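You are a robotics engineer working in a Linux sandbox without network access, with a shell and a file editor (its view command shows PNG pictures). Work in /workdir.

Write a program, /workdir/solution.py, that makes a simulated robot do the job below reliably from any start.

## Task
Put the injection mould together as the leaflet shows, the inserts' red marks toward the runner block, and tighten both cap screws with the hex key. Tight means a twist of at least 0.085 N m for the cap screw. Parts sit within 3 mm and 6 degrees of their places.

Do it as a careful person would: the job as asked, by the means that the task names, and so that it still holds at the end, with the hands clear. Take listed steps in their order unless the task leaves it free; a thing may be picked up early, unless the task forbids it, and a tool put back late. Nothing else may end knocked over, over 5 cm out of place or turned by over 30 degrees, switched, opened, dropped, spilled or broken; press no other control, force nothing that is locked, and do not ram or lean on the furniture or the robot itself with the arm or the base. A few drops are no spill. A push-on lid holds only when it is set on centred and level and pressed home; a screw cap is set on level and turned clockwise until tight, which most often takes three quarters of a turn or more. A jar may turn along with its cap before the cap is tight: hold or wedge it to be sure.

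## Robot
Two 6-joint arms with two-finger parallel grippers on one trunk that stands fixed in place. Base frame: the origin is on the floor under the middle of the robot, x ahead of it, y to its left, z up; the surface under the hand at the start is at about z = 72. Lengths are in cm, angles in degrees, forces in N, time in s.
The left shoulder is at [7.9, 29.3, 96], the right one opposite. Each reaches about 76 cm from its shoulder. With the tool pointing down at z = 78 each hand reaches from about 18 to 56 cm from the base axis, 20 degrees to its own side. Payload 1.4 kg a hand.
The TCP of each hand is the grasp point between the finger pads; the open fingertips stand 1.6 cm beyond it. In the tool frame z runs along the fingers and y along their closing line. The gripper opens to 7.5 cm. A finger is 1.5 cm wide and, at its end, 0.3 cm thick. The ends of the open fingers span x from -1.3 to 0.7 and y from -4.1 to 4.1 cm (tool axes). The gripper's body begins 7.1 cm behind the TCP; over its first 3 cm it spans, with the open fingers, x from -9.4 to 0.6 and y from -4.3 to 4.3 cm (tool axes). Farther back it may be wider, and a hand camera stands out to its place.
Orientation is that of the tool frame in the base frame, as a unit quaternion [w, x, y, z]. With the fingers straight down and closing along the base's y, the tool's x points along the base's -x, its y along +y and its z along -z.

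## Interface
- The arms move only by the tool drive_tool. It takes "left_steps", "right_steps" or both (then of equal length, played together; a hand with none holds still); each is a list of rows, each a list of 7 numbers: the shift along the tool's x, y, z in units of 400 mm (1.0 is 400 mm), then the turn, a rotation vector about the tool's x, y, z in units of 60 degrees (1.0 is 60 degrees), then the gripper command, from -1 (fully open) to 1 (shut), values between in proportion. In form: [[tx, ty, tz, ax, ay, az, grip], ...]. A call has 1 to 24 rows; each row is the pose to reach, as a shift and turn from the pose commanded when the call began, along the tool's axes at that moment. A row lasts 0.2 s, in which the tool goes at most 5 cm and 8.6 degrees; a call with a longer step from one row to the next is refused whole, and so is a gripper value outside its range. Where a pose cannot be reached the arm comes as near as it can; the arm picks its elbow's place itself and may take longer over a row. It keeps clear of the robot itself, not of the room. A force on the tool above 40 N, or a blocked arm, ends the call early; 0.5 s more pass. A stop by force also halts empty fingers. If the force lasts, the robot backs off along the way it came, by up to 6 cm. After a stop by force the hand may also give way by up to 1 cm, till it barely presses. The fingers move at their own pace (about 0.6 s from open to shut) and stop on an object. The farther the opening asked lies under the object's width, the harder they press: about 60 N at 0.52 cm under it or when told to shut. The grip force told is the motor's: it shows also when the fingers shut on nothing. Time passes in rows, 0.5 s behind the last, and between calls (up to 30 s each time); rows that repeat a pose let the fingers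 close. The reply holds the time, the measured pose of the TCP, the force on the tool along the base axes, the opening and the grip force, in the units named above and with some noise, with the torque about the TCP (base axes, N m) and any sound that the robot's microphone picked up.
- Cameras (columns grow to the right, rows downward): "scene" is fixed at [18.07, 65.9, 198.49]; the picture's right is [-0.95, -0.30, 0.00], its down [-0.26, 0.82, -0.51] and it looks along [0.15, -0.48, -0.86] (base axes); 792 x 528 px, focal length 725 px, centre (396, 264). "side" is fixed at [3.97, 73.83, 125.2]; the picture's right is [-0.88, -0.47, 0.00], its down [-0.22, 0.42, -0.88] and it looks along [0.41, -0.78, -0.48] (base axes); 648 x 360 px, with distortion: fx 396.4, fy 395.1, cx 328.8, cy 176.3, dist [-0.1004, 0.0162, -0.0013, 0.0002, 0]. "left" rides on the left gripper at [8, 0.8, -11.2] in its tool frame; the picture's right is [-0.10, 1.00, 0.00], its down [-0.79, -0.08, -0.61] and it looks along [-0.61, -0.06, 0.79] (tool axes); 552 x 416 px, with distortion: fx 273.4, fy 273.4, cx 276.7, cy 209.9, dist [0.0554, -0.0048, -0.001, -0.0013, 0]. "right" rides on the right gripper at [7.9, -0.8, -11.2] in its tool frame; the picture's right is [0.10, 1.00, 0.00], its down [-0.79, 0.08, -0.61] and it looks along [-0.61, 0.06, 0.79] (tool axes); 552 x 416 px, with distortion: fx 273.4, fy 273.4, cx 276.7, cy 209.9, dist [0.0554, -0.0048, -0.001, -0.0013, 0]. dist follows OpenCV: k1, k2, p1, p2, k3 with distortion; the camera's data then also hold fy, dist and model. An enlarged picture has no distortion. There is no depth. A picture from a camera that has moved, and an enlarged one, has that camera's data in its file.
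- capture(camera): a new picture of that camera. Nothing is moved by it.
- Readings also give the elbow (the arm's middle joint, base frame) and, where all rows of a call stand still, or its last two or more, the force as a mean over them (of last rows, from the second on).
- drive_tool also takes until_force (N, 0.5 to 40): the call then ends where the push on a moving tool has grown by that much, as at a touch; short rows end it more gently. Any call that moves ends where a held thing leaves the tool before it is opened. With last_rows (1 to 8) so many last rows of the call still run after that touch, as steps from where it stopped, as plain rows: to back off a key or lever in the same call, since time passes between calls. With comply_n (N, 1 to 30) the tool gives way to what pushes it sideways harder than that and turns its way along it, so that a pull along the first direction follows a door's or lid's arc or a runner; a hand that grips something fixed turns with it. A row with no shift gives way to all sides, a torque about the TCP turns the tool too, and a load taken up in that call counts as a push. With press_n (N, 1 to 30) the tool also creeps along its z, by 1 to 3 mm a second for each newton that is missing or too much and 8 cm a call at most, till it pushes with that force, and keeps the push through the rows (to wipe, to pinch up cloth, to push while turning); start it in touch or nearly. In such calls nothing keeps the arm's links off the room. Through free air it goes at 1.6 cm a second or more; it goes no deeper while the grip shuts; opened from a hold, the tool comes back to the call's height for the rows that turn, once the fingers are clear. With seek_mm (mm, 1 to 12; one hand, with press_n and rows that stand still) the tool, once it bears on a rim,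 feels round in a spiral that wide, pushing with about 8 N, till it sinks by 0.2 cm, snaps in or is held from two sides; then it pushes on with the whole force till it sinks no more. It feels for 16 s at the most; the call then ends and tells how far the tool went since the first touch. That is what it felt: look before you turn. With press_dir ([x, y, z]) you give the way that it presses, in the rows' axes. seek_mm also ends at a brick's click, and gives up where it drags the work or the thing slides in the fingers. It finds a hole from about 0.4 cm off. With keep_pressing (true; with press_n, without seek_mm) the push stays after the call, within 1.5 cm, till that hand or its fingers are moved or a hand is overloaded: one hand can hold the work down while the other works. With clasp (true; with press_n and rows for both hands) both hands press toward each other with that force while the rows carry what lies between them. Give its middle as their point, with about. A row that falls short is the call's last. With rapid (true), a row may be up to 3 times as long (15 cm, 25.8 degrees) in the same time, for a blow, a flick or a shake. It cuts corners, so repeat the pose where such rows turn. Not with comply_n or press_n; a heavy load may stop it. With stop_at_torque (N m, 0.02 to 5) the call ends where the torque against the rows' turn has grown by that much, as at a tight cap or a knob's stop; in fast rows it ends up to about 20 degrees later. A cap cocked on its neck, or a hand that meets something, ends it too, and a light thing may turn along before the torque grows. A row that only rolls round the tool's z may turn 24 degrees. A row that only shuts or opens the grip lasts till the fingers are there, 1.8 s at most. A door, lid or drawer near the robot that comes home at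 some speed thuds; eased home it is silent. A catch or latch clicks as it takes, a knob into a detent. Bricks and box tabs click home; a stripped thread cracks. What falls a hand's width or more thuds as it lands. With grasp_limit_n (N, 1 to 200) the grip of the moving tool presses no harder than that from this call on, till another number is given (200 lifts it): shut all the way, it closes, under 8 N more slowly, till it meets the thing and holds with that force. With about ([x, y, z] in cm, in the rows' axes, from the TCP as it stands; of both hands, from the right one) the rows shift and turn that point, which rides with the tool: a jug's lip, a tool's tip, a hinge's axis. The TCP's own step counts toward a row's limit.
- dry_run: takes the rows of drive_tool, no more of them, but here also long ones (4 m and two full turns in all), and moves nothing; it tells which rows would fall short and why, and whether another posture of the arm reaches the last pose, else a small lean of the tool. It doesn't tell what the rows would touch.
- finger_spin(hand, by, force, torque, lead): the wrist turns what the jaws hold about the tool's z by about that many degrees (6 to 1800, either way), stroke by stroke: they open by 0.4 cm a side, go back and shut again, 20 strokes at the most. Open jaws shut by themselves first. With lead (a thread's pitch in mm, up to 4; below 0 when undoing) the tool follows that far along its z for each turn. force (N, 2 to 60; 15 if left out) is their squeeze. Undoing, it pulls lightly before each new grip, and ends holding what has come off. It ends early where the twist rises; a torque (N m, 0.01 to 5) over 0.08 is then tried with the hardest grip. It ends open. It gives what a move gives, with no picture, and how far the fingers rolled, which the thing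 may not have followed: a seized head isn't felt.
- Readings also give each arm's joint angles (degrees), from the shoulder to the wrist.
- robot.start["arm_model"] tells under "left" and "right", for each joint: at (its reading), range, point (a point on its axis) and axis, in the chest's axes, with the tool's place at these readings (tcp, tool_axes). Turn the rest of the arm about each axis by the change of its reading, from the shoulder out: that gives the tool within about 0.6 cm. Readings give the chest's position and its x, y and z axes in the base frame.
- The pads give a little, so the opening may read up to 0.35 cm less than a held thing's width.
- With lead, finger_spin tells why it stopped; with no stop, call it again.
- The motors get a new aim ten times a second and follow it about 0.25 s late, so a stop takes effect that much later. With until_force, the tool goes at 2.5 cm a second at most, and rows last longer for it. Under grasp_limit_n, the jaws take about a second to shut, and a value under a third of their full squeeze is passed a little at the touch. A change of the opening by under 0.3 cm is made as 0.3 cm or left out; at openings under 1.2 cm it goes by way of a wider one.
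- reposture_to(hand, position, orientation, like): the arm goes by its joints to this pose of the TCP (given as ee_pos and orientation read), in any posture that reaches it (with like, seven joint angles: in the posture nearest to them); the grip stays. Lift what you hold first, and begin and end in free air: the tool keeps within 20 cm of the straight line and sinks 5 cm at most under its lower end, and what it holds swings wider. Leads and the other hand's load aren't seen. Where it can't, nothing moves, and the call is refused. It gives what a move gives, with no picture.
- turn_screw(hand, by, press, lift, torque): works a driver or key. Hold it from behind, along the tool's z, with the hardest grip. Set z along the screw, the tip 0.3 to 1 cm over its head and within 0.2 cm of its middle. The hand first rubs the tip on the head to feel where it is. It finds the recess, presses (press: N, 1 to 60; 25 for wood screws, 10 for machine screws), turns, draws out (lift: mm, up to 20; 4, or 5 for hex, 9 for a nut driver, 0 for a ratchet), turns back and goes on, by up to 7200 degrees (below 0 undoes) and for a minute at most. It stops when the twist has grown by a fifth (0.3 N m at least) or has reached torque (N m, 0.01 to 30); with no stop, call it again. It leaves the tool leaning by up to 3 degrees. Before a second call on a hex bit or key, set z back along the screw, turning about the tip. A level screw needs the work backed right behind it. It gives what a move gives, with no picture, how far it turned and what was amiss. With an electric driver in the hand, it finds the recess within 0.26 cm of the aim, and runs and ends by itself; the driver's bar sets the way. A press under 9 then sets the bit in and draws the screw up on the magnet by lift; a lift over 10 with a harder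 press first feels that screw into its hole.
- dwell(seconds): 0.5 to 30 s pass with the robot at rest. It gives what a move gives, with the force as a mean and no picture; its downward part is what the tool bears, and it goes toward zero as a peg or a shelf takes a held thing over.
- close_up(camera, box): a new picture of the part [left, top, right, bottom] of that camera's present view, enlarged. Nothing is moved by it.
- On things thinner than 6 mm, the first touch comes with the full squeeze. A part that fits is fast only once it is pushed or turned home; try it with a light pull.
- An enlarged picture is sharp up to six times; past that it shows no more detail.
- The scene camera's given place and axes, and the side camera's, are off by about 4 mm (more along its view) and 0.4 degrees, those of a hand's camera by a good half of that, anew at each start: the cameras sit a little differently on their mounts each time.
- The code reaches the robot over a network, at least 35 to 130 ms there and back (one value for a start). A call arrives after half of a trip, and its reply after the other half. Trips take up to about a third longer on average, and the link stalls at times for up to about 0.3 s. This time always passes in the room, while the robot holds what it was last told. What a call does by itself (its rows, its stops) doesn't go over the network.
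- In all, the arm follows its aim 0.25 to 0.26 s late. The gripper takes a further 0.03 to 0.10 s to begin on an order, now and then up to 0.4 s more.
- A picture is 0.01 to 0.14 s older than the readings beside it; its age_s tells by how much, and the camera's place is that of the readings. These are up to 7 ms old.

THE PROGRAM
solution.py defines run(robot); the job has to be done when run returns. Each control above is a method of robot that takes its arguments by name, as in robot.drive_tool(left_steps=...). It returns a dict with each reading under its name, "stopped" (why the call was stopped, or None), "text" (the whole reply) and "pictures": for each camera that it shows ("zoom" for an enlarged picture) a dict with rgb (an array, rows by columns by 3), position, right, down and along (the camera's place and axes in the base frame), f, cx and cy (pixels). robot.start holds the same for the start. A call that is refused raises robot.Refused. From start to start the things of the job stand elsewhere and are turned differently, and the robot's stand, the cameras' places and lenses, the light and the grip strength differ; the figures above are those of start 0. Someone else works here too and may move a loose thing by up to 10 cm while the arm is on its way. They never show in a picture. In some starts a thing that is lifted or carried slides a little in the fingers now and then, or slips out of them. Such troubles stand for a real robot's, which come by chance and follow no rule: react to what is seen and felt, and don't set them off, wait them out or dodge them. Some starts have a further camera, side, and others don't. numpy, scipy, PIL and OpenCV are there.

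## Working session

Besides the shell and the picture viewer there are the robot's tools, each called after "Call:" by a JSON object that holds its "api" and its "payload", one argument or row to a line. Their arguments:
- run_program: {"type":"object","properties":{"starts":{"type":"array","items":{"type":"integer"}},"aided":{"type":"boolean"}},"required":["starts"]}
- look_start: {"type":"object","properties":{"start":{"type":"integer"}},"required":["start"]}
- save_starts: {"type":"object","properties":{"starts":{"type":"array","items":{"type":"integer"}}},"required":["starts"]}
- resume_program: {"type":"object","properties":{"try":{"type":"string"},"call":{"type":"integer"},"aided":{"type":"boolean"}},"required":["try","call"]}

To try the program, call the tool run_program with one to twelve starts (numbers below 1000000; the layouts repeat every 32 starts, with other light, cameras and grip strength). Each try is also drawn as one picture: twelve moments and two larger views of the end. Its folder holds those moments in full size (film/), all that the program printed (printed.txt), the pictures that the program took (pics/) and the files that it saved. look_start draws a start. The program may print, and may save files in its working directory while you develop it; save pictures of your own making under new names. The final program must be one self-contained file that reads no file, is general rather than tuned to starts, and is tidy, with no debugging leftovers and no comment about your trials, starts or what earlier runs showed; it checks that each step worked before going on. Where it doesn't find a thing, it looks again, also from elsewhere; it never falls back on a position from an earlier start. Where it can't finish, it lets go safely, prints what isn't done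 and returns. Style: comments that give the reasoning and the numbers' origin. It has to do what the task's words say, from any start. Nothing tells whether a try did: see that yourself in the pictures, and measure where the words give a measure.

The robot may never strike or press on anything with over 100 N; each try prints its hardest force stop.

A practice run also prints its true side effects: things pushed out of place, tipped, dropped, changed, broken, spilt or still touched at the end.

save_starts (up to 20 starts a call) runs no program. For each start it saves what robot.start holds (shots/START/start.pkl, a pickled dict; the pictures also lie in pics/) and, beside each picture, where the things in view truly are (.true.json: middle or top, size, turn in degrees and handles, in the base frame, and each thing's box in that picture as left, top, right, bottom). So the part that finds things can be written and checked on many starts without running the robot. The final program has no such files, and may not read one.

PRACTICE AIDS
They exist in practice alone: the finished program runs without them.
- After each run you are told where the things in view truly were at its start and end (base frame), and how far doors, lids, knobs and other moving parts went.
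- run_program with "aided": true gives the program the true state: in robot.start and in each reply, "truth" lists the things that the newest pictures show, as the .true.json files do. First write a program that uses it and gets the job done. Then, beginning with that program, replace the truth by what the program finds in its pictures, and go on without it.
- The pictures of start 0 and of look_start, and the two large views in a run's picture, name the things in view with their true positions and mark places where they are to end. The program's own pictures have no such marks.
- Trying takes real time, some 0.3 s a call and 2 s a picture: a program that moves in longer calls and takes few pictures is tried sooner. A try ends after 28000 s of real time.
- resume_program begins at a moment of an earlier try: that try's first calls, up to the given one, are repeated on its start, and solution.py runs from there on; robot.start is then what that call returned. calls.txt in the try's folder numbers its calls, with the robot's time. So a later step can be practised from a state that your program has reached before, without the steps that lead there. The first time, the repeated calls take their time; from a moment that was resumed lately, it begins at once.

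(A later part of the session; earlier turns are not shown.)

Call:
{"api": "look_start", "payload": {
  "start": 7
}}

```text
time: 0.0
left_ee_pos: [36.11, 16.72, 95.06]
left_orientation: [0.011, 0.005, 1.0, 0.004]
left_force: [0.4, 0.2, -0.2]
left_ft_torque: [0.01, 0.01, -0.03]
left_opening: 7.5
left_grip_force: 0.1
left_joint angles: [21.5, 20.8, 0.0, 86.3, 71.8, 90.9, 20.9]
left_elbow: [16.59, 25.79, 120.7]
right_ee_pos: [32.49, -7.95, 95.11]
right_orientation: [0.007, -0.01, 1.0, 0.0]
right_force: [0.1, -0.2, -0.8]
right_ft_torque: [-0.02, -0.03, -0.03]
right_opening: 7.5
right_grip_force: 0.1
right_joint angles: [35.9, 23.4, 0.0, 82.6, 73.3, 90.5, 34.7]
right_elbow: [16.11, -22.7, 120.18]
chest position: [0.0, -0.01, 96.0]
chest axes: [[1.0, 0.0, 0.0], [0.0, 1.0, 0.0], [0.0, 0.0, 1.0]]
pictures: runs/003_start7/pics/000_scene.png, runs/003_start7/pics/000_right.png, runs/003_start7/pics/000_left.png, runs/003_start7/pics/000_side.png
```

```bash
cd /workdir && cat > solution.py <<'EOF'
import numpy as np, cv2
def run(robot):
    print([m for m in dir(robot) if not m.startswith('_')])
    def z(name, cam, box):
        r = robot.close_up(camera=cam, box=box)
        p = r['pictures']['zoom']
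        print(name, {k:(v if k!='rgb' else v.shape) for k,v in p.items()})
        cv2.imwrite(name+'.png', p['rgb'][:,:,::-1])
        return r
    r = z('leaf_all','scene',[80,10,400,330])
    print(r['text'])
    for i,(x,y) in enumerate([(120,110),(190,80),(250,40),(130,190),(200,150),(270,110),(170,240),(240,200),(290,160)]):
        z(f'leaf_{i}','scene',[x,y,x+132,y+88])
    z('base','scene',[380,180,560,300])
    z('racks','scene',[200,260,420,430])
    print(robot.start.get('truth'))
EOF
```

```text
(no output)
```

Call:
{"api": "run_program", "payload": {
  "starts": [7],
  "aided": true
}}

```text
start 7: the program ran to its end; ended at 2 s after 12 calls; force stops 0; side effects: none; picture: runs/004_start7/film.png
truly, at the start (base frame, cm): guide pillar middle [54.0, 34.5, 76.0], turned -90.0 degrees; guide pillar middle [54.0, 30.0, 76.0], turned -90.0 degrees; guide pillar middle [54.0, 25.5, 76.0], turned -90.0 degrees; guide pillar middle [54.0, 21.0, 76.0], turned -90.0 degrees; brass sprue pin middle [46.5, 20.6, 74.9], turned -90.0 degrees; runner block middle [34.8, 13.8, 74.0], turned 134.0 degrees; cavity insert middle [43.7, 12.5, 74.0], turned -160.0 degrees; cavity insert middle [53.7, 6.3, 74.0], turned 168.0 degrees; core pin middle [61.2, 33.2, 74.1], turned 39.0 degrees; core pin middle [32.1, 26.2, 74.1], turned 14.0 degrees; core pin middle [48.0, 42.2, 73.3], turned 55.0 degrees; core pin middle [55.8, 41.5, 73.3], turned 19.0 degrees; mould plate middle [55.0, -42.1, 73.5], turned -107.0 degrees; sprue bush middle [37.0, -35.0, 75.4], turned -90.0 degrees; locating ring middle [32.4, -36.5, 73.3], turned -158.0 degrees; cap screw middle [49.4, -23.0, 73.2], turned -90.0 degrees
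truly, at the end (base frame, cm): guide pillar middle [54.0, 34.5, 76.0], turned -90.0 degrees; guide pillar middle [54.0, 30.0, 76.0], turned -90.0 degrees; guide pillar middle [54.0, 25.5, 76.0], turned -90.0 degrees; guide pillar middle [54.0, 21.0, 76.0], turned -90.0 degrees; brass sprue pin middle [46.5, 20.6, 74.9], turned -90.0 degrees; runner block middle [34.8, 13.8, 74.0], turned 134.0 degrees; cavity insert middle [43.7, 12.5, 74.0], turned -160.0 degrees; cavity insert middle [53.7, 6.3, 74.0], turned 168.0 degrees; core pin middle [61.2, 33.2, 74.1], turned 39.0 degrees; core pin middle [32.1, 26.2, 74.1], turned 14.0 degrees; core pin middle [48.0, 42.2, 73.3], turned 55.0 degrees; core pin middle [55.8, 41.5, 73.3], turned 19.0 degrees; mould plate middle [55.0, -42.1, 73.5], turned -107.0 degrees; sprue bush middle [37.0, -35.0, 75.4], turned -90.0 degrees; locating ring middle [32.4, -36.5, 73.3], turned -158.0 degrees; cap screw middle [49.4, -23.0, 73.2], turned -90.0 degrees
 0.4367, -0.6343, -0.6379]), 'f': 3191.5, 'cx': 70.4, 'cy': 369.6, 'age_s': 0.026, 'rgb': (528, 792, 3)}
racks {'position': array([  4.64,  73.58, 141.9 ]), 'right': array([-0.8236, -0.5671,  0.    ]), 'down': array([-0.3618,  0.5254, -0.7701]), 'along': array([ 0.4367, -0.6343, -0.6379]), 'f': 2252.8, 'cx': 663.1, 'cy': 12.4, 'age_s': 0.049, 'rgb': (528, 792, 3)}
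[{'name': 'guide pillar', 'centre': [54.0, 34.5, 76.0], 'size': [1.2, 1.2, 5.6], 'yaw': -90.0, 'tilt': 0, 'foot_top_z': [73.2, 78.8]}, {'name': 'guide pillar', 'centre': [54.0, 30.0, 76.0], 'size': [1.2, 1.2, 5.6], 'yaw': -90.0, 'tilt': 0, 'foot_top_z': [73.2, 78.8]}, {'name': 'guide pillar', 'centre': [54.0, 25.5, 76.0], 'size': [1.2, 1.2, 5.6], 'yaw': -90.0, 'tilt': 0, 'foot_top_z': [73.2, 78.8]}, {'name': 'guide pillar', 'centre': [54.0, 21.0, 76.0], 'size': [1.2, 1.2, 5.6], 'yaw': -90.0, 'tilt': 0, 'foot_top_z': [73.2, 78.8]}, {'name': 'brass sprue pin', 'centre': [46.5, 20.6, 74.9], 'size': [0.8, 0.8, 3.4], 'yaw': -90.0, 'tilt': 0, 'foot_top_z': [73.2, 76.6]}, {'name': 'runner block', 'centre': [34.8, 13.8, 74.0], 'size': [2.2, 4.2, 2.4], 'yaw': 134.0, 'tilt': 0, 'foot_top_z': [72.8, 75.2]}, {'name': 'cavity insert', 'centre': [43.7, 12.5, 74.0], 'size': [4.2, 4.2, 2.4], 'yaw': -160.0, 'tilt': 0, 'foot_top_z': [72.8, 75.2]}, {'name': 'cavity insert', 'centre': [53.7, 6.3, 74.0], 'size': [4.2, 4.2, 2.4], 'yaw': 168.0, 'tilt': 0, 'foot_top_z': [72.8, 75.2]}, {'name': 'core pin', 'centre': [61.2, 33.2, 74.1], 'size': [0.8, 0.8, 2.6], 'yaw': 39.0, 'tilt': 0, 'foot_top_z': [72.8, 75.4]}, {'name': 'core pin', 'centre': [32.1, 26.2, 74.1], 'size': [0.8, 0.8, 2.6], 'yaw': 14.0, 'tilt': 0, 'foot_top_z': [72.8, 75.4]}, {'name': 'core pin', 'centre': [48.0, 42.2, 73.3], 'size': [0.8, 0.8, 2.6], 'yaw': 55.0, 'tilt': 0, 'foot_top_z': [72.0, 74.6]}, {'name': 'core pin', 'centre': [55.8, 41.5, 73.3], 'size': [0.8, 0.8, 2.6], 'yaw': 19.0, 'tilt': 0, 'foot_top_z': [72.0, 74.6]}, {'name': 'mould plate', 'centre': [55.0, -42.1, 73.5], 'size': [21.0, 5.6, 1.4], 'yaw': -107.0, 'tilt': 0, 'foot_top_z': [72.8, 74.2]}, {'name': 'sprue bush', 'centre': [37.0, -35.0, 75.4], 'size': [2.6, 2.6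, 2.8], 'yaw': -90.0, 'tilt': 0, 'foot_top_z': [74.0, 76.8]}, {'name': 'locating ring', 'centre': [32.4, -36.5, 73.3], 'size': [4.8, 4.8, 1.1], 'yaw': -158.0, 'tilt': 0, 'foot_top_z': [72.8, 73.9]}, {'name': 'cap screw', 'centre': [49.4, -23.0, 73.2], 'size': [1.0, 1.0, 3.7], 'yaw': -90.0, 'tilt': 85, 'foot_top_z': [72.5, 73.8]}]
```

```bash
cd /workdir && ls -R runs/004_start7; cat runs/004_start7/printed.txt | cut -c1-400 | head -40; cat runs/004_start7/calls.txt
```

```text
runs/004_start7:
base.png
calls.txt
film
film.png
leaf_0.png
leaf_1.png
leaf_2.png
leaf_3.png
leaf_4.png
leaf_5.png
leaf_6.png
leaf_7.png
leaf_8.png
leaf_all.png
pics
printed.txt
racks.png
solution.py

runs/004_start7/film:
00_0s.png
01_0s.png
02_0s.png
03_0s.png
04_0s.png
05_0s.png
06_2s.png
07_2s.png
08_2s.png
09_2s.png
10_2s.png
11_2s.png

runs/004_start7/pics:
000_left.json
000_left.png
000_right.json
000_right.png
000_scene.json
000_scene.png
000_side.json
000_side.png
001_zoom.json
001_zoom.png
002_zoom.json
002_zoom.png
003_zoom.json
003_zoom.png
004_zoom.json
004_zoom.png
005_zoom.json
005_zoom.png
006_zoom.json
006_zoom.png
007_zoom.json
007_zoom.png
008_zoom.json
008_zoom.png
009_zoom.json
009_zoom.png
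010_zoom.json
010_zoom.png
011_zoom.json
011_zoom.png
012_zoom.json
012_zoom.png
['Refused', 'start']
leaf_all {'position': array([  4.64,  73.58, 141.9 ]), 'right': array([-0.8236, -0.5671,  0.    ]), 'down': array([-0.3618,  0.5254, -0.7701]), 'along': array([ 0.4367, -0.6343, -0.6379]), 'f': 1196.8, 'cx': 653.4, 'cy': 419.1, 'age_s': 0.048, 'rgb': (528, 792, 3)}
1.65 times; it has an f, cx and cy of its own
leaf_0 {'position': array([  4.64,  73.58, 141.9 ]), 'right': array([-0.8236, -0.5671,  0.    ]), 'down': array([-0.3618,  0.5254, -0.7701]), 'along': array([ 0.4367, -0.6343, -0.6379]), 'f': 4352.0, 'cx': 1656.0, 'cy': 924.0, 'age_s': 0.041, 'rgb': (528, 792, 3)}
leaf_1 {'position': array([  4.64,  73.58, 141.9 ]), 'right': array([-0.8236, -0.5671,  0.    ]), 'down': array([-0.3618,  0.5254, -0.7701]), 'along': array([ 0.4367, -0.6343, -0.6379]), 'f': 4352.0, 'cx': 1236.0, 'cy': 1104.0, 'age_s': 0.044, 'rgb': (528, 792, 3)}
leaf_2 {'position': array([  4.64,  73.58, 141.9 ]), 'right': array([-0.8236, -0.5671,  0.    ]), 'down': array([-0.3618,  0.5254, -0.7701]), 'along': array([ 0.4367, -0.6343, -0.6379]), 'f': 4352.0, 'cx': 876.0, 'cy': 1344.0, 'age_s': 0.027, 'rgb': (528, 792, 3)}
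leaf_3 {'position': array([  4.64,  73.58, 141.9 ]), 'right': array([-0.8236, -0.5671,  0.    ]), 'down': array([-0.3618,  0.5254, -0.7701]), 'along': array([ 0.4367, -0.6343, -0.6379]), 'f': 4352.0, 'cx': 1596.0, 'cy': 444.0, 'age_s': 0.049, 'rgb': (528, 792, 3)}
leaf_4 {'position': array([  4.64,  73.58, 141.9 ]), 'right': array([-0.8236, -0.5671,  0.    ]), 'down': array([-0.3618,  0.5254, -0.7701]), 'along': array([ 0.4367, -0.6343, -0.6379]), 'f': 4352.0, 'cx': 1176.0, 'cy': 684.0, 'age_s': 0.019, 'rgb': (528, 792, 3)}
leaf_5 {'position': array([  4.64,  73.58, 141.9 ]), 'right': array([-0.8236, -0.5671,  0.    ]), 'down': array([-0.3618,  0.5254, -0.7701]), 'along': array([ 0.4367, -0.6343, -0.6379]), 'f': 4352.0, 'cx': 756.0, 'cy': 924.0, 'age_s': 0.035, 'rgb': (528, 792, 3)}
leaf_6 {'position': array([  4.64,  73.58, 141.9 ]), 'right': array([-0.8236, -0.5671,  0.    ]), 'down': array([-0.3618,  0.5254, -0.7701]), 'along': array([ 0.4367, -0.6343, -0.6379]), 'f': 4352.0, 'cx': 1356.0, 'cy': 144.0, 'age_s': 0.038, 'rgb': (528, 792, 3)}
leaf_7 {'position': array([  4.64,  73.58, 141.9 ]), 'right': array([-0.8236, -0.5671,  0.    ]), 'down': array([-0.3618,  0.5254, -0.7701]), 'along': array([ 0.4367, -0.6343, -0.6379]), 'f': 4352.0, 'cx': 936.0, 'cy': 384.0, 'age_s': 0.03, 'rgb': (528, 792, 3)}
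leaf_8 {'position': array([  4.64,  73.58, 141.9 ]), 'right': array([-0.8236, -0.5671,  0.    ]), 'down': array([-0.3618,  0.5254, -0.7701]), 'along': array([ 0.4367, -0.6343, -0.6379]), 'f': 4352.0, 'cx': 636.0, 'cy': 624.0, 'age_s': 0.033, 'rgb': (528, 792, 3)}
base {'position': array([  4.64,  73.58, 141.9 ]), 'right': array([-0.8236, -0.5671,  0.    ]), 'down': array([-0.3618,  0.5254, -0.7701]), 'along': array([ 0.4367, -0.6343, -0.6379]), 'f': 3191.5, 'cx': 70.4, 'cy': 369.6, 'age_s': 0.026, 'rgb': (528, 792, 3)}
racks {'position': array([  4.64,  73.58, 141.9 ]), 'right': array([-0.8236, -0.5671,  0.    ]), 'down': array([-0.3618,  0.5254, -0.7701]), 'along': array([ 0.4367, -0.6343, -0.6379]), 'f': 2252.8, 'cx': 663.1, 'cy': 12.4, 'age_s': 0.049, 'rgb': (528, 792, 3)}
[{'name': 'guide pillar', 'centre': [54.0, 34.5, 76.0], 'size': [1.2, 1.2, 5.6], 'yaw': -90.0, 'tilt': 0, 'foot_top_z': [73.2, 78.8]}, {'name': 'guide pillar', 'centre': [54.0, 30.0, 76.0], 'size': [1.2, 1.2, 5.6], 'yaw': -90.0, 'tilt': 0, 'foot_top_z': [73.2, 78.8]}, {'name': 'guide pillar', 'centre': [54.0, 25.5, 76.0], 'size': [1.2, 1.2, 5.6], 'yaw': -90.0, 'tilt': 0, 'foot_top_z': [73.2, 78.8]
1 0.1 s close_up
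2 0.3 s close_up
3 0.4 s close_up
4 0.6 s close_up
5 0.8 s close_up
6 0.9 s close_up
7 1.1 s close_up
8 1.3 s close_up
9 1.5 s close_up
10 1.7 s close_up
11 1.9 s close_up
12 2.0 s close_up
```

View /workdir/runs/004_start7/film.png

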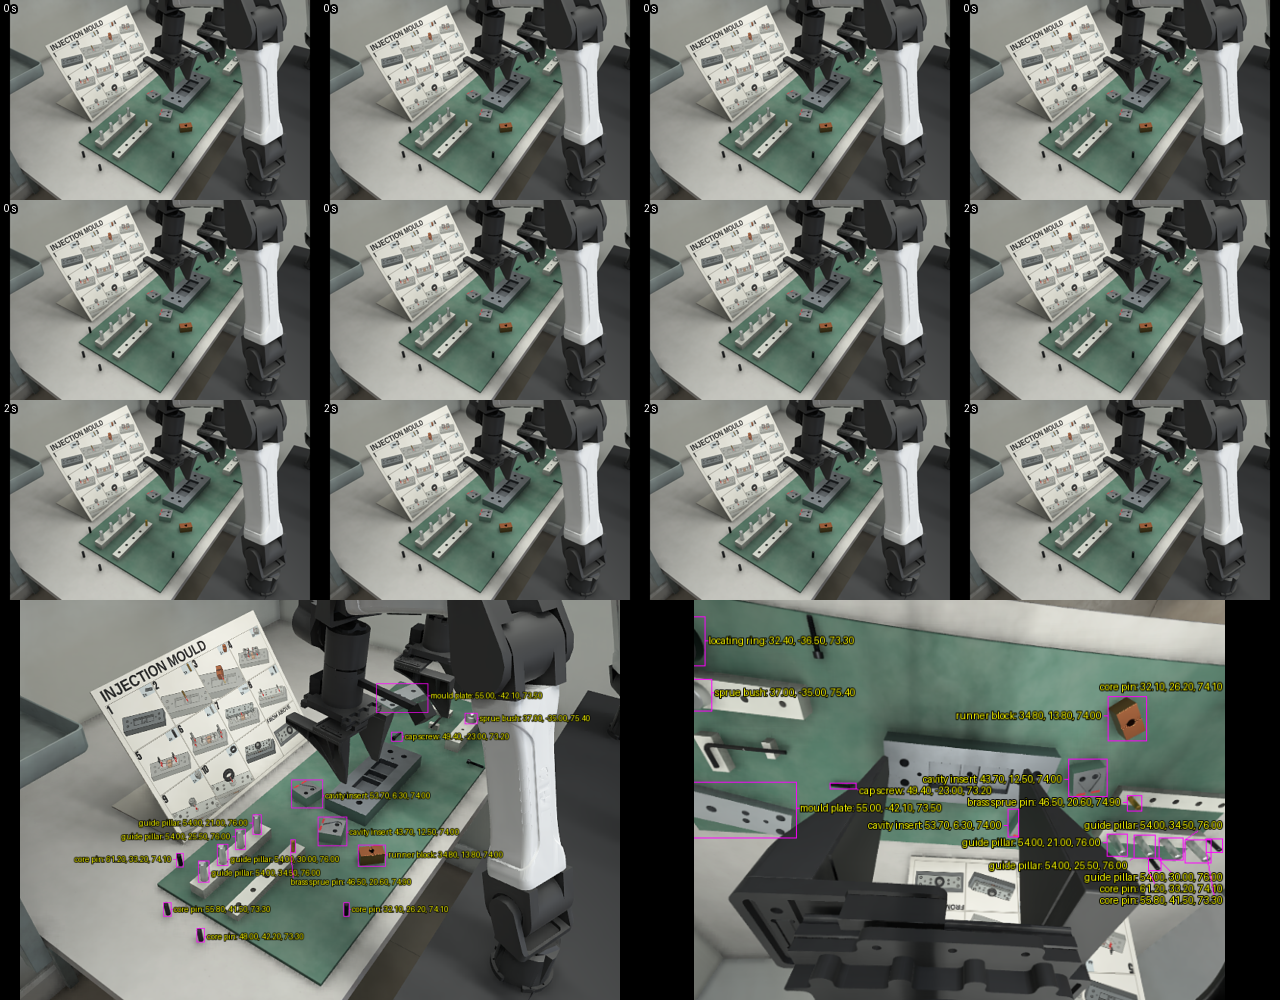

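```bash
cd /workdir/runs/004_start7 && python3 -c "
import cv2, numpy as np, json
# mosaic zooms into 6x scene, rectify
W=np.zeros((528*6,792*6,3),np.uint8)
P=[(120,110),(190,80),(250,40),(130,190),(200,150),(270,110),(170,240),(240,200),(290,160)]
a=cv2.imread('pics/000_scene.png'); W=cv2.resize(a,None,fx=6,fy=6,interpolation=cv2.INTER_CUBIC)
for i,(x,y) in enumerate(P):
    W[y*6:y*6+528,x*6:x*6+792]=cv2.imread(f'leaf_{i}.png')
src=np.float32([[93,120],[309,14],[412,200],[210,318]])*6
dst=np.float32([[0,0],[1800,0],[1800,1400],[0,1400]])
R=cv2.warpPerspective(W,cv2.getPerspectiveTransform(src,dst),(1800,1400))
cv2.imwrite('/tmp/leaf.png',R)
"
```

```text
(no output)
```

View /tmp/leaf.png

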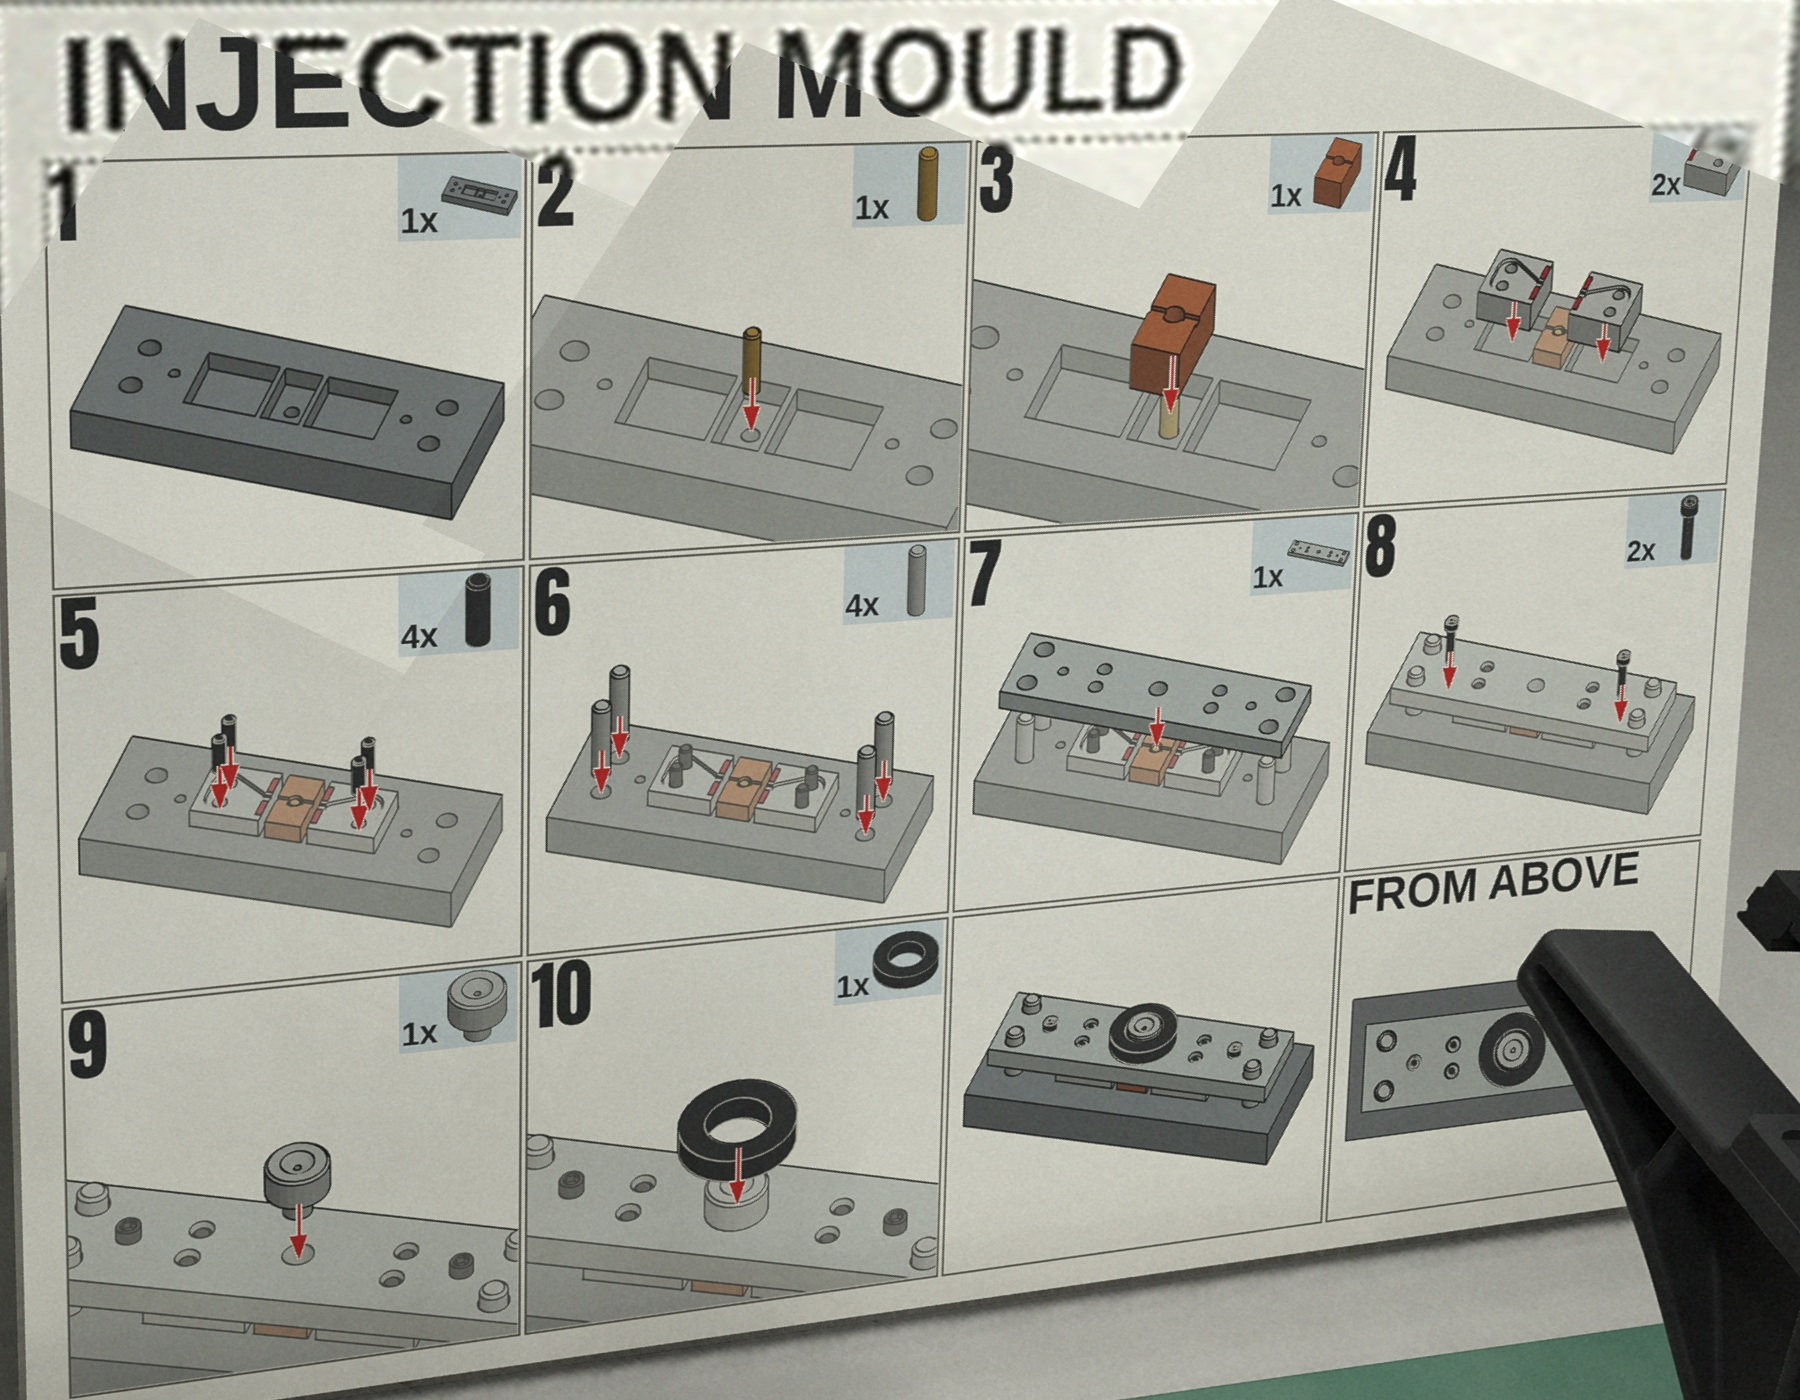

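```bash
cd /workdir && python3 -c "
import json,glob,pickle,numpy as np
import collections
R=collections.defaultdict(list)
for i in range(32):
    seen={}
    for f in glob.glob(f'shots/{i}/pics/*.true.json'):
        for t in json.load(open(f))['things']:
            seen[(t['name'],tuple(t['centre']))]=t
    s=pickle.load(open(f'shots/{i}/start.pkl','rb'))
    b=[t for t in seen.values() if t['name']=='brass sprue pin'][0]['centre']
    odd=[(t['name'],t['centre'],t['tilt']) for t in seen.values() if t['tilt'] not in (0,85)]
    print(i,len(seen),b[:2],np.round(s['pictures']['scene']['position']),s['pictures']['scene']['f'],'side' in s['pictures'],odd)
    for t in seen.values(): R[t['name']].append(t['centre']+[t['centre'][0]-b[0],t['centre'][1]-b[1]])
for k,v in R.items():
    v=np.array(v); print(k,v.min(0).round(1),v.max(0).round(1))
"
cd runs/004_start7; python3 -c "
import cv2,numpy as np
cv2.imwrite('/tmp/a.png',np.hstack([cv2.imread('base.png'),cv2.imread('racks.png')]))"
```

```text
0 16 [41.5, 10.6] [ 18.  66. 198.] 725.3 True []
1 16 [46.5, 0.6] [ 18.  45. 177.] 447.1 True [('cavity insert', [27.6, -17.6, 73.8], 14)]
2 16 [46.5, 10.6] [ 97. -44. 152.] 693.6 True [('cavity insert', [43.4, 29.9, 73.7], 12)]
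3 16 [41.5, 10.6] [ 91. -50. 161.] 642.6 True [('core pin', [58.2, 23.5, 72.4], 90)]
4 16 [46.5, 5.6] [ 14.  43. 171.] 558.3 True [('runner block', [27.7, -13.8, 73.8], 19), ('mould plate', [43.5, -64.9, 73.3], 5)]
5 16 [46.5, 0.6] [ -2. -31. 221.] 725.3 True [('core pin', [50.5, 12.9, 73.2], 90)]
6 16 [41.5, 15.6] [ 17.  51. 170.] 626.6 True [('cap screw', [26.2, -54.6, 72.4], 86)]
7 16 [46.5, 20.6] [  5.  74. 142.] 725.3 True []
8 16 [41.5, 10.6] [ 37.  61. 165.] 590.0 True [('cavity insert', [58.0, 14.4, 73.7], 12), ('cavity insert', [57.9, 21.6, 73.7], 12)]
9 16 [51.5, 10.6] [106. -37. 162.] 640.1 True []
10 16 [46.5, 15.6] [ 98.  31. 162.] 655.0 True []
11 16 [46.5, 5.6] [ 36.  -5. 192.] 625.4 True []
12 16 [41.5, 5.6] [ 61.  55. 162.] 670.0 True []
13 16 [46.5, 5.6] [103.  35. 161.] 655.3 True []
14 16 [41.5, 15.6] [ 87.  40. 141.] 619.2 True [('cavity insert', [22.8, 5.6, 73.9], 15)]
15 16 [46.5, 5.6] [ 17.  42. 170.] 598.3 True [('runner block', [63.7, 18.8, 73.1], 90), ('core pin', [28.2, 13.3, 73.3], 16)]
16 16 [41.5, 10.6] [ 41.  58. 170.] 647.2 True [('cavity insert', [22.1, 17.6, 73.7], 14)]
17 16 [46.5, 15.6] [ 14.  56. 170.] 545.5 True [('core pin', [62.8, 17.8, 72.4], 90)]
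18 16 [41.5, 5.6] [ 41.  53. 168.] 615.6 True [('runner block', [21.5, -3.7, 73.1], 90), ('core pin', [41.1, 1.5, 73.2], 90)]
19 16 [46.5, 10.6] [ 11.  42. 174.] 465.1 True [('mould plate', [43.8, -59.2, 73.3], 8)]
20 16 [46.5, 20.6] [ 95. -51. 161.] 610.7 True []
21 16 [51.5, 15.6] [ 46.  69. 155.] 506.5 True []
22 16 [41.5, 5.6] [ 88.  36. 162.] 714.7 True [('locating ring', [23.3, -56.6, 73.3], 20)]
23 16 [41.5, 20.6] [ 83.  62. 156.] 642.1 True []
24 16 [41.5, 15.6] [ 93.  48. 143.] 717.6 True [('cavity insert', [22.6, -3.8, 73.8], 18)]
25 16 [41.5, 5.6] [ 98. -45. 153.] 659.7 True [('runner block', [22.2, 18.1, 73.7], 15)]
26 16 [46.5, 15.6] [ 99. -57. 157.] 582.7 True [('cavity insert', [27.6, 16.0, 73.8], 14), ('core pin', [43.8, 35.1, 72.4], 90), ('core pin', [27.2, 28.4, 72.4], 90)]
27 16 [41.5, 0.6] [ 62.  49. 168.] 627.0 True []
28 16 [41.5, 5.6] [ 94. -50. 156.] 601.0 True [('cap screw', [56.7, -50.1, 73.0], 108)]
29 16 [46.5, 10.6] [ 27.  85. 188.] 662.5 True []
30 16 [46.5, 10.6] [ 60.  58. 170.] 618.6 True [('cap screw', [34.5, -58.6, 72.8], 102)]
31 16 [46.5, 10.6] [-13.  92. 171.] 725.3 True [('runner block', [45.9, 30.2, 73.6], 13)]
guide pillar [49.   1.  76.   7.5  0.4] [59.  34.5 76.   7.5 13.9]
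brass sprue pin [41.5  0.6 74.9  0.   0. ] [51.5 20.6 74.9  0.   0. ]
runner block [ 21.5 -16.2  73.1 -20.  -22.4] [63.7 41.1 74.  17.2 25.5]
cavity insert [ 22.1 -20.   73.2 -19.4 -25.6] [65.6 43.6 74.  16.9 25.7]
core pin [ 22.  -20.1  72.4 -19.8 -25.2] [64.6 42.2 74.1 18.1 24.1]
mould plate [ 24.2 -64.9  73.3 -17.3 -70.5] [ 60.6 -20.8  73.5  14.1 -34.3]
sprue bush [ 32.  -55.   75.4  -9.5 -55.6] [ 42.  -35.   75.4  -9.5 -55.6]
locating ring [ 23.3 -74.8  72.5 -18.2 -75.4] [ 72.4 -18.9  73.3  20.9 -34.5]
cap screw [ 25.8 -67.4  72.4 -16.1 -73. ] [ 57.8 -13.2  73.2  15.2 -28.8]
mould bolster [ 49.5  -9.5  74.2  -2.  -25.1] [ 49.5  -9.5  74.2  -2.  -25.1]
```

View /tmp/a.png

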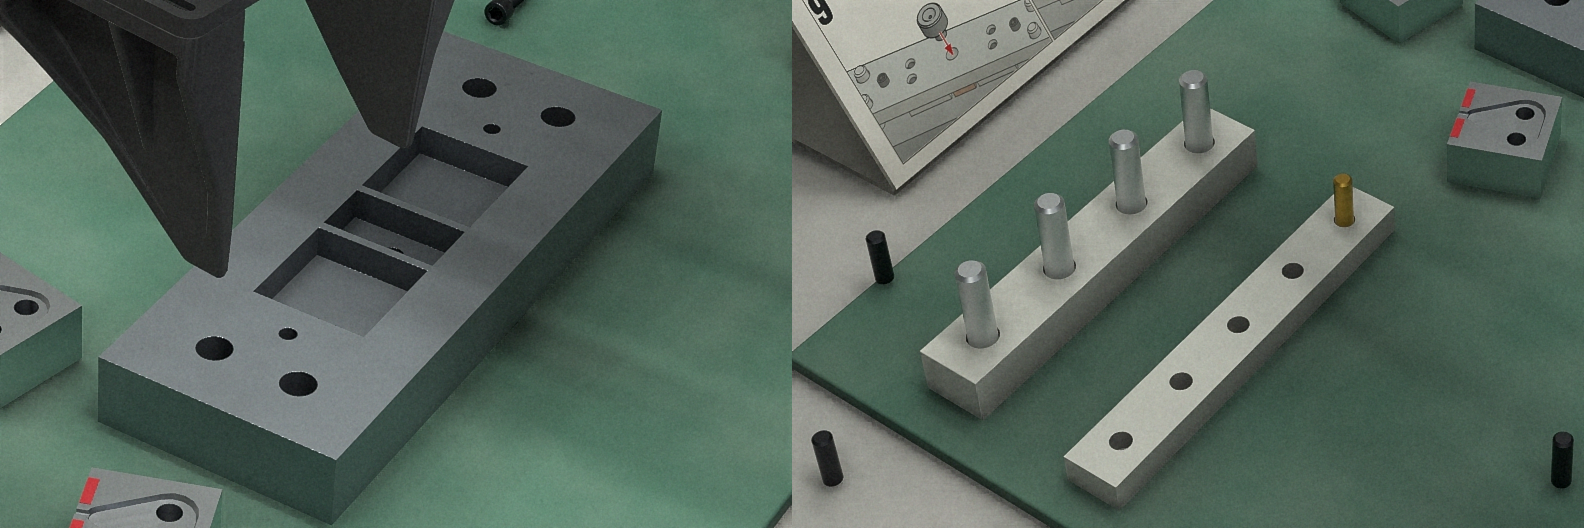

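```bash
cd /workdir && cat > solution.py <<'EOF'
import numpy as np, cv2, time, pickle, os, sys
from scipy.spatial.transform import Rotation as Rot
def q2R(q): return Rot.from_quat([q[1],q[2],q[3],q[0]]).as_matrix()
def R2q(R):
    q=Rot.from_matrix(R).as_quat(); return [float(q[3]),float(q[0]),float(q[1]),float(q[2])]
DOWN=np.diag([-1.,1,-1])
def Rz(a): return Rot.from_euler('z',a,degrees=True).as_matrix()
def run(robot):
    print(os.getcwd(), os.cpu_count(), os.path.exists('/workdir/shots'), sys.version)
    log=[]
    def call(name,**k):
        t=time.time()
        try:
            r=getattr(robot,name)(**k)
        except robot.Refused as e:
            print('REFUSED',name,e); return None
        print('##',name,round(time.time()-t,2),list(r.get('pictures',{})), r.get('time'))
        log.append((name,k,r))
        return r
    r=call('drive_tool',left_steps=[[0,0,0,0,0,0,-1]]*2); print(r['text'])
    r=call('dry_run',left_steps=[[0,0,0,0,0,0,-1]]); print(r['text'])
    r=call('dry_run',left_steps=[[-2,0,0,0,0,0,-1]]); print(r['text'])
    r=call('reposture_to',hand='right',position=[42,-42,84],orientation=R2q(DOWN)); print(r['text'])
    r=call('capture',camera='right'); print(r['text'], r.keys())
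    r=call('close_up',camera='right',box=[138,104,414,312]); print(r['text'], r.keys())
    r=call('reposture_to',hand='right',position=[50,-42,84],orientation=R2q(DOWN)); print(r['text'])
    r=call('capture',camera='right')
    r=call('close_up',camera='right',box=[138,54,414,262])
    r=call('reposture_to',hand='right',position=[50,-14.5,88],orientation=R2q(DOWN)); print(r['text'])
    r=call('capture',camera='right')
    r=call('close_up',camera='right',box=[138,54,414,262])
    r=call('reposture_to',hand='left',position=[45,12.7,83],orientation=R2q(DOWN)); print(r['text'])
    r=call('capture',camera='left')
    r=call('close_up',camera='left',box=[138,54,414,262])
    r=call('capture',camera='scene')
    r=call('close_up',camera='scene',box=[110,430,242,518])
    # small steps: how the arm answers
    for ax in range(3):
        for s in [1]*6+[-1]*8:
            row=[0,0,0,0,0,0,-1]; row[ax]=s*1.0/400
            r=call('drive_tool',right_steps=[row]); print(ax,s,r['right_ee_pos'],r['right_joint angles'],r['right_force'])
    pickle.dump(log,open('log.pkl','wb'))
EOF
```

```text
(no output)
```

Call:
{"api": "run_program", "payload": {
  "starts": [2]
}}

```text
start 2: the program ran to its end; ended at 39 s after 59 calls; force stops 1, the hardest at 40 N; side effects: none; picture: runs/005_start2/film.png
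truly, at the start (base frame, cm): guide pillar middle [54.0, 24.5, 76.0], turned -90.0 degrees; guide pillar middle [54.0, 20.0, 76.0], turned -90.0 degrees; guide pillar middle [54.0, 15.5, 76.0], turned -90.0 degrees; guide pillar middle [54.0, 11.0, 76.0], turned -90.0 degrees; brass sprue pin middle [46.5, 10.6, 74.9], turned -90.0 degrees; runner block middle [53.4, 0.3, 74.0], turned -157.0 degrees; cavity insert middle [43.4, 29.9, 73.7], turned -147.0 degrees; cavity insert middle [40.6, 12.7, 74.0], turned -41.0 degrees; core pin middle [51.1, 16.6, 74.1], turned -55.0 degrees; core pin middle [35.8, 7.3, 74.1], turned 15.0 degrees; core pin middle [55.9, 32.2, 73.3], turned 4.0 degrees; core pin middle [57.2, 15.3, 74.1], turned 85.0 degrees; mould plate middle [54.2, -23.7, 73.5], turned -92.0 degrees; sprue bush middle [37.0, -45.0, 75.4], turned -90.0 degrees; locating ring middle [31.1, -43.0, 73.3], turned -13.0 degrees; cap screw middle [41.7, -29.9, 73.2], turned 137.0 degrees
truly, at the end (base frame, cm): guide pillar middle [54.0, 24.5, 76.0], turned -90.0 degrees; guide pillar middle [54.0, 20.0, 76.0], turned -90.0 degrees; guide pillar middle [54.0, 15.5, 76.0], turned -90.0 degrees; guide pillar middle [54.0, 11.0, 76.0], turned -90.0 degrees; brass sprue pin middle [46.5, 10.6, 74.9], turned -90.0 degrees; runner block middle [53.4, 0.3, 74.0], turned -157.0 degrees; cavity insert middle [43.4, 29.9, 73.7], turned -147.0 degrees; cavity insert middle [40.6, 12.7, 74.0], turned -41.0 degrees; core pin middle [51.1, 16.6, 74.1], turned -55.0 degrees; core pin middle [35.8, 7.3, 74.1], turned 15.0 degrees; core pin middle [55.9, 32.2, 73.3], turned 4.0 degrees; core pin middle [57.2, 15.3, 74.1], turned 85.0 degrees; mould plate middle [54.2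, -23.7, 73.5], turned -92.0 degrees; sprue bush middle [37.0, -45.0, 75.4], turned -90.0 degrees; locating ring middle [31.1, -43.0, 73.3], turned -13.0 degrees; cap screw middle [41.7, -29.9, 73.2], turned 137.0 degrees
_tool 0.58 [] 23.2
1 -1 [50.49, -14.16, 89.56] [17.8, 64.4, 0.0, 24.8, 87.9, 89.5, 17.1] [-7.3, -2.0, -0.5]
## drive_tool 0.62 [] 24.0
1 -1 [50.5, -14.17, 89.56] [17.8, 64.4, 0.0, 24.8, 87.9, 89.5, 17.1] [-6.3, -2.9, -0.7]
## drive_tool 0.35 [] 24.8
1 -1 [50.52, -14.21, 89.56] [17.8, 64.3, 0.0, 24.8, 87.9, 89.5, 17.1] [-4.7, -1.5, 0.2]
## drive_tool 0.35 [] 25.6
1 -1 [50.56, -14.17, 89.58] [17.8, 64.3, 0.0, 24.9, 87.8, 89.5, 17.1] [-0.2, -0.5, 1.1]
## drive_tool 0.48 [] 26.3
1 -1 [50.56, -14.23, 89.57] [17.7, 64.3, 0.0, 24.9, 87.8, 89.5, 17.1] [-1.8, -1.4, 0.2]
## drive_tool 0.48 [] 27.1
1 -1 [50.35, -14.37, 89.31] [17.6, 64.3, 0.0, 25.8, 87.7, 89.5, 17.1] [3.7, 0.9, 1.6]
## drive_tool 0.42 [] 27.9
1 -1 [50.38, -14.43, 89.28] [17.6, 64.3, 0.0, 25.8, 87.8, 89.5, 17.1] [0.7, 0.3, 0.3]
## drive_tool 0.44 [] 28.6
1 -1 [50.38, -14.45, 89.28] [17.5, 64.3, 0.0, 25.8, 87.7, 89.5, 17.1] [1.1, 1.0, 1.0]
## drive_tool 0.85 [] 29.4
2 1 [50.37, -14.48, 89.26] [17.5, 64.3, 0.0, 25.7, 87.8, 89.5, 17.1] [-4.7, -1.8, -0.6]
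## drive_tool 0.52 [] 30.2
2 1 [50.38, -14.44, 89.26] [17.5, 64.3, 0.0, 25.8, 87.7, 89.5, 17.1] [-0.7, 0.2, 1.4]
## drive_tool 0.36 [] 31.0
2 1 [50.33, -14.49, 89.12] [17.5, 64.3, 0.0, 26.2, 87.6, 89.5, 17.1] [4.4, 2.2, 2.2]
## drive_tool 0.46 [] 31.7
2 1 [50.12, -14.52, 88.74] [17.5, 64.3, 0.0, 27.2, 87.3, 89.5, 17.1] [-1.5, -0.6, 0.2]
## drive_tool 0.51 [] 32.5
2 1 [50.12, -14.51, 88.73] [17.5, 64.3, 0.0, 27.2, 87.3, 89.5, 17.1] [1.2, 1.1, 0.6]
## drive_tool 0.38 [] 33.3
2 1 [50.16, -14.53, 88.71] [17.5, 64.3, 0.0, 27.2, 87.2, 89.5, 17.1] [1.1, -0.1, 1.4]
## drive_tool 0.52 [] 34.0
2 -1 [50.2, -14.53, 88.73] [17.5, 64.2, 0.0, 27.2, 87.1, 89.5, 17.1] [3.1, 0.5, 0.8]
## drive_tool 0.78 [] 34.8
2 -1 [50.2, -14.53, 88.72] [17.5, 64.3, 0.0, 27.2, 87.1, 89.5, 17.1] [0.0, 1.4, 0.4]
## drive_tool 0.45 [] 35.6
2 -1 [50.2, -14.54, 88.72] [17.5, 64.3, 0.0, 27.2, 87.1, 89.5, 17.1] [-0.5, 0.2, 0.1]
## drive_tool 0.49 [] 36.4
2 -1 [50.19, -14.54, 88.72] [17.5, 64.3, 0.0, 27.2, 87.2, 89.5, 17.1] [-1.3, -0.6, 0.6]
## drive_tool 0.37 [] 37.1
2 -1 [50.16, -14.55, 88.73] [17.5, 64.3, 0.0, 27.1, 87.3, 89.5, 17.1] [-7.1, -1.4, -1.4]
## drive_tool 0.56 [] 37.9
2 -1 [50.18, -14.53, 88.75] [17.5, 64.3, 0.0, 27.1, 87.2, 89.5, 17.1] [-1.1, -0.6, -0.3]
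## drive_tool 0.6 [] 38.7
2 -1 [50.14, -14.53, 88.74] [17.5, 64.3, 0.0, 27.1, 87.4, 89.5, 17.1] [-6.7, -1.7, -2.4]
## drive_tool 0.52 [] 39.4
2 -1 [50.32, -14.5, 88.96] [17.5, 64.3, 0.0, 26.4, 87.5, 89.5, 17.1] [-6.4, -1.7, -2.0]
```

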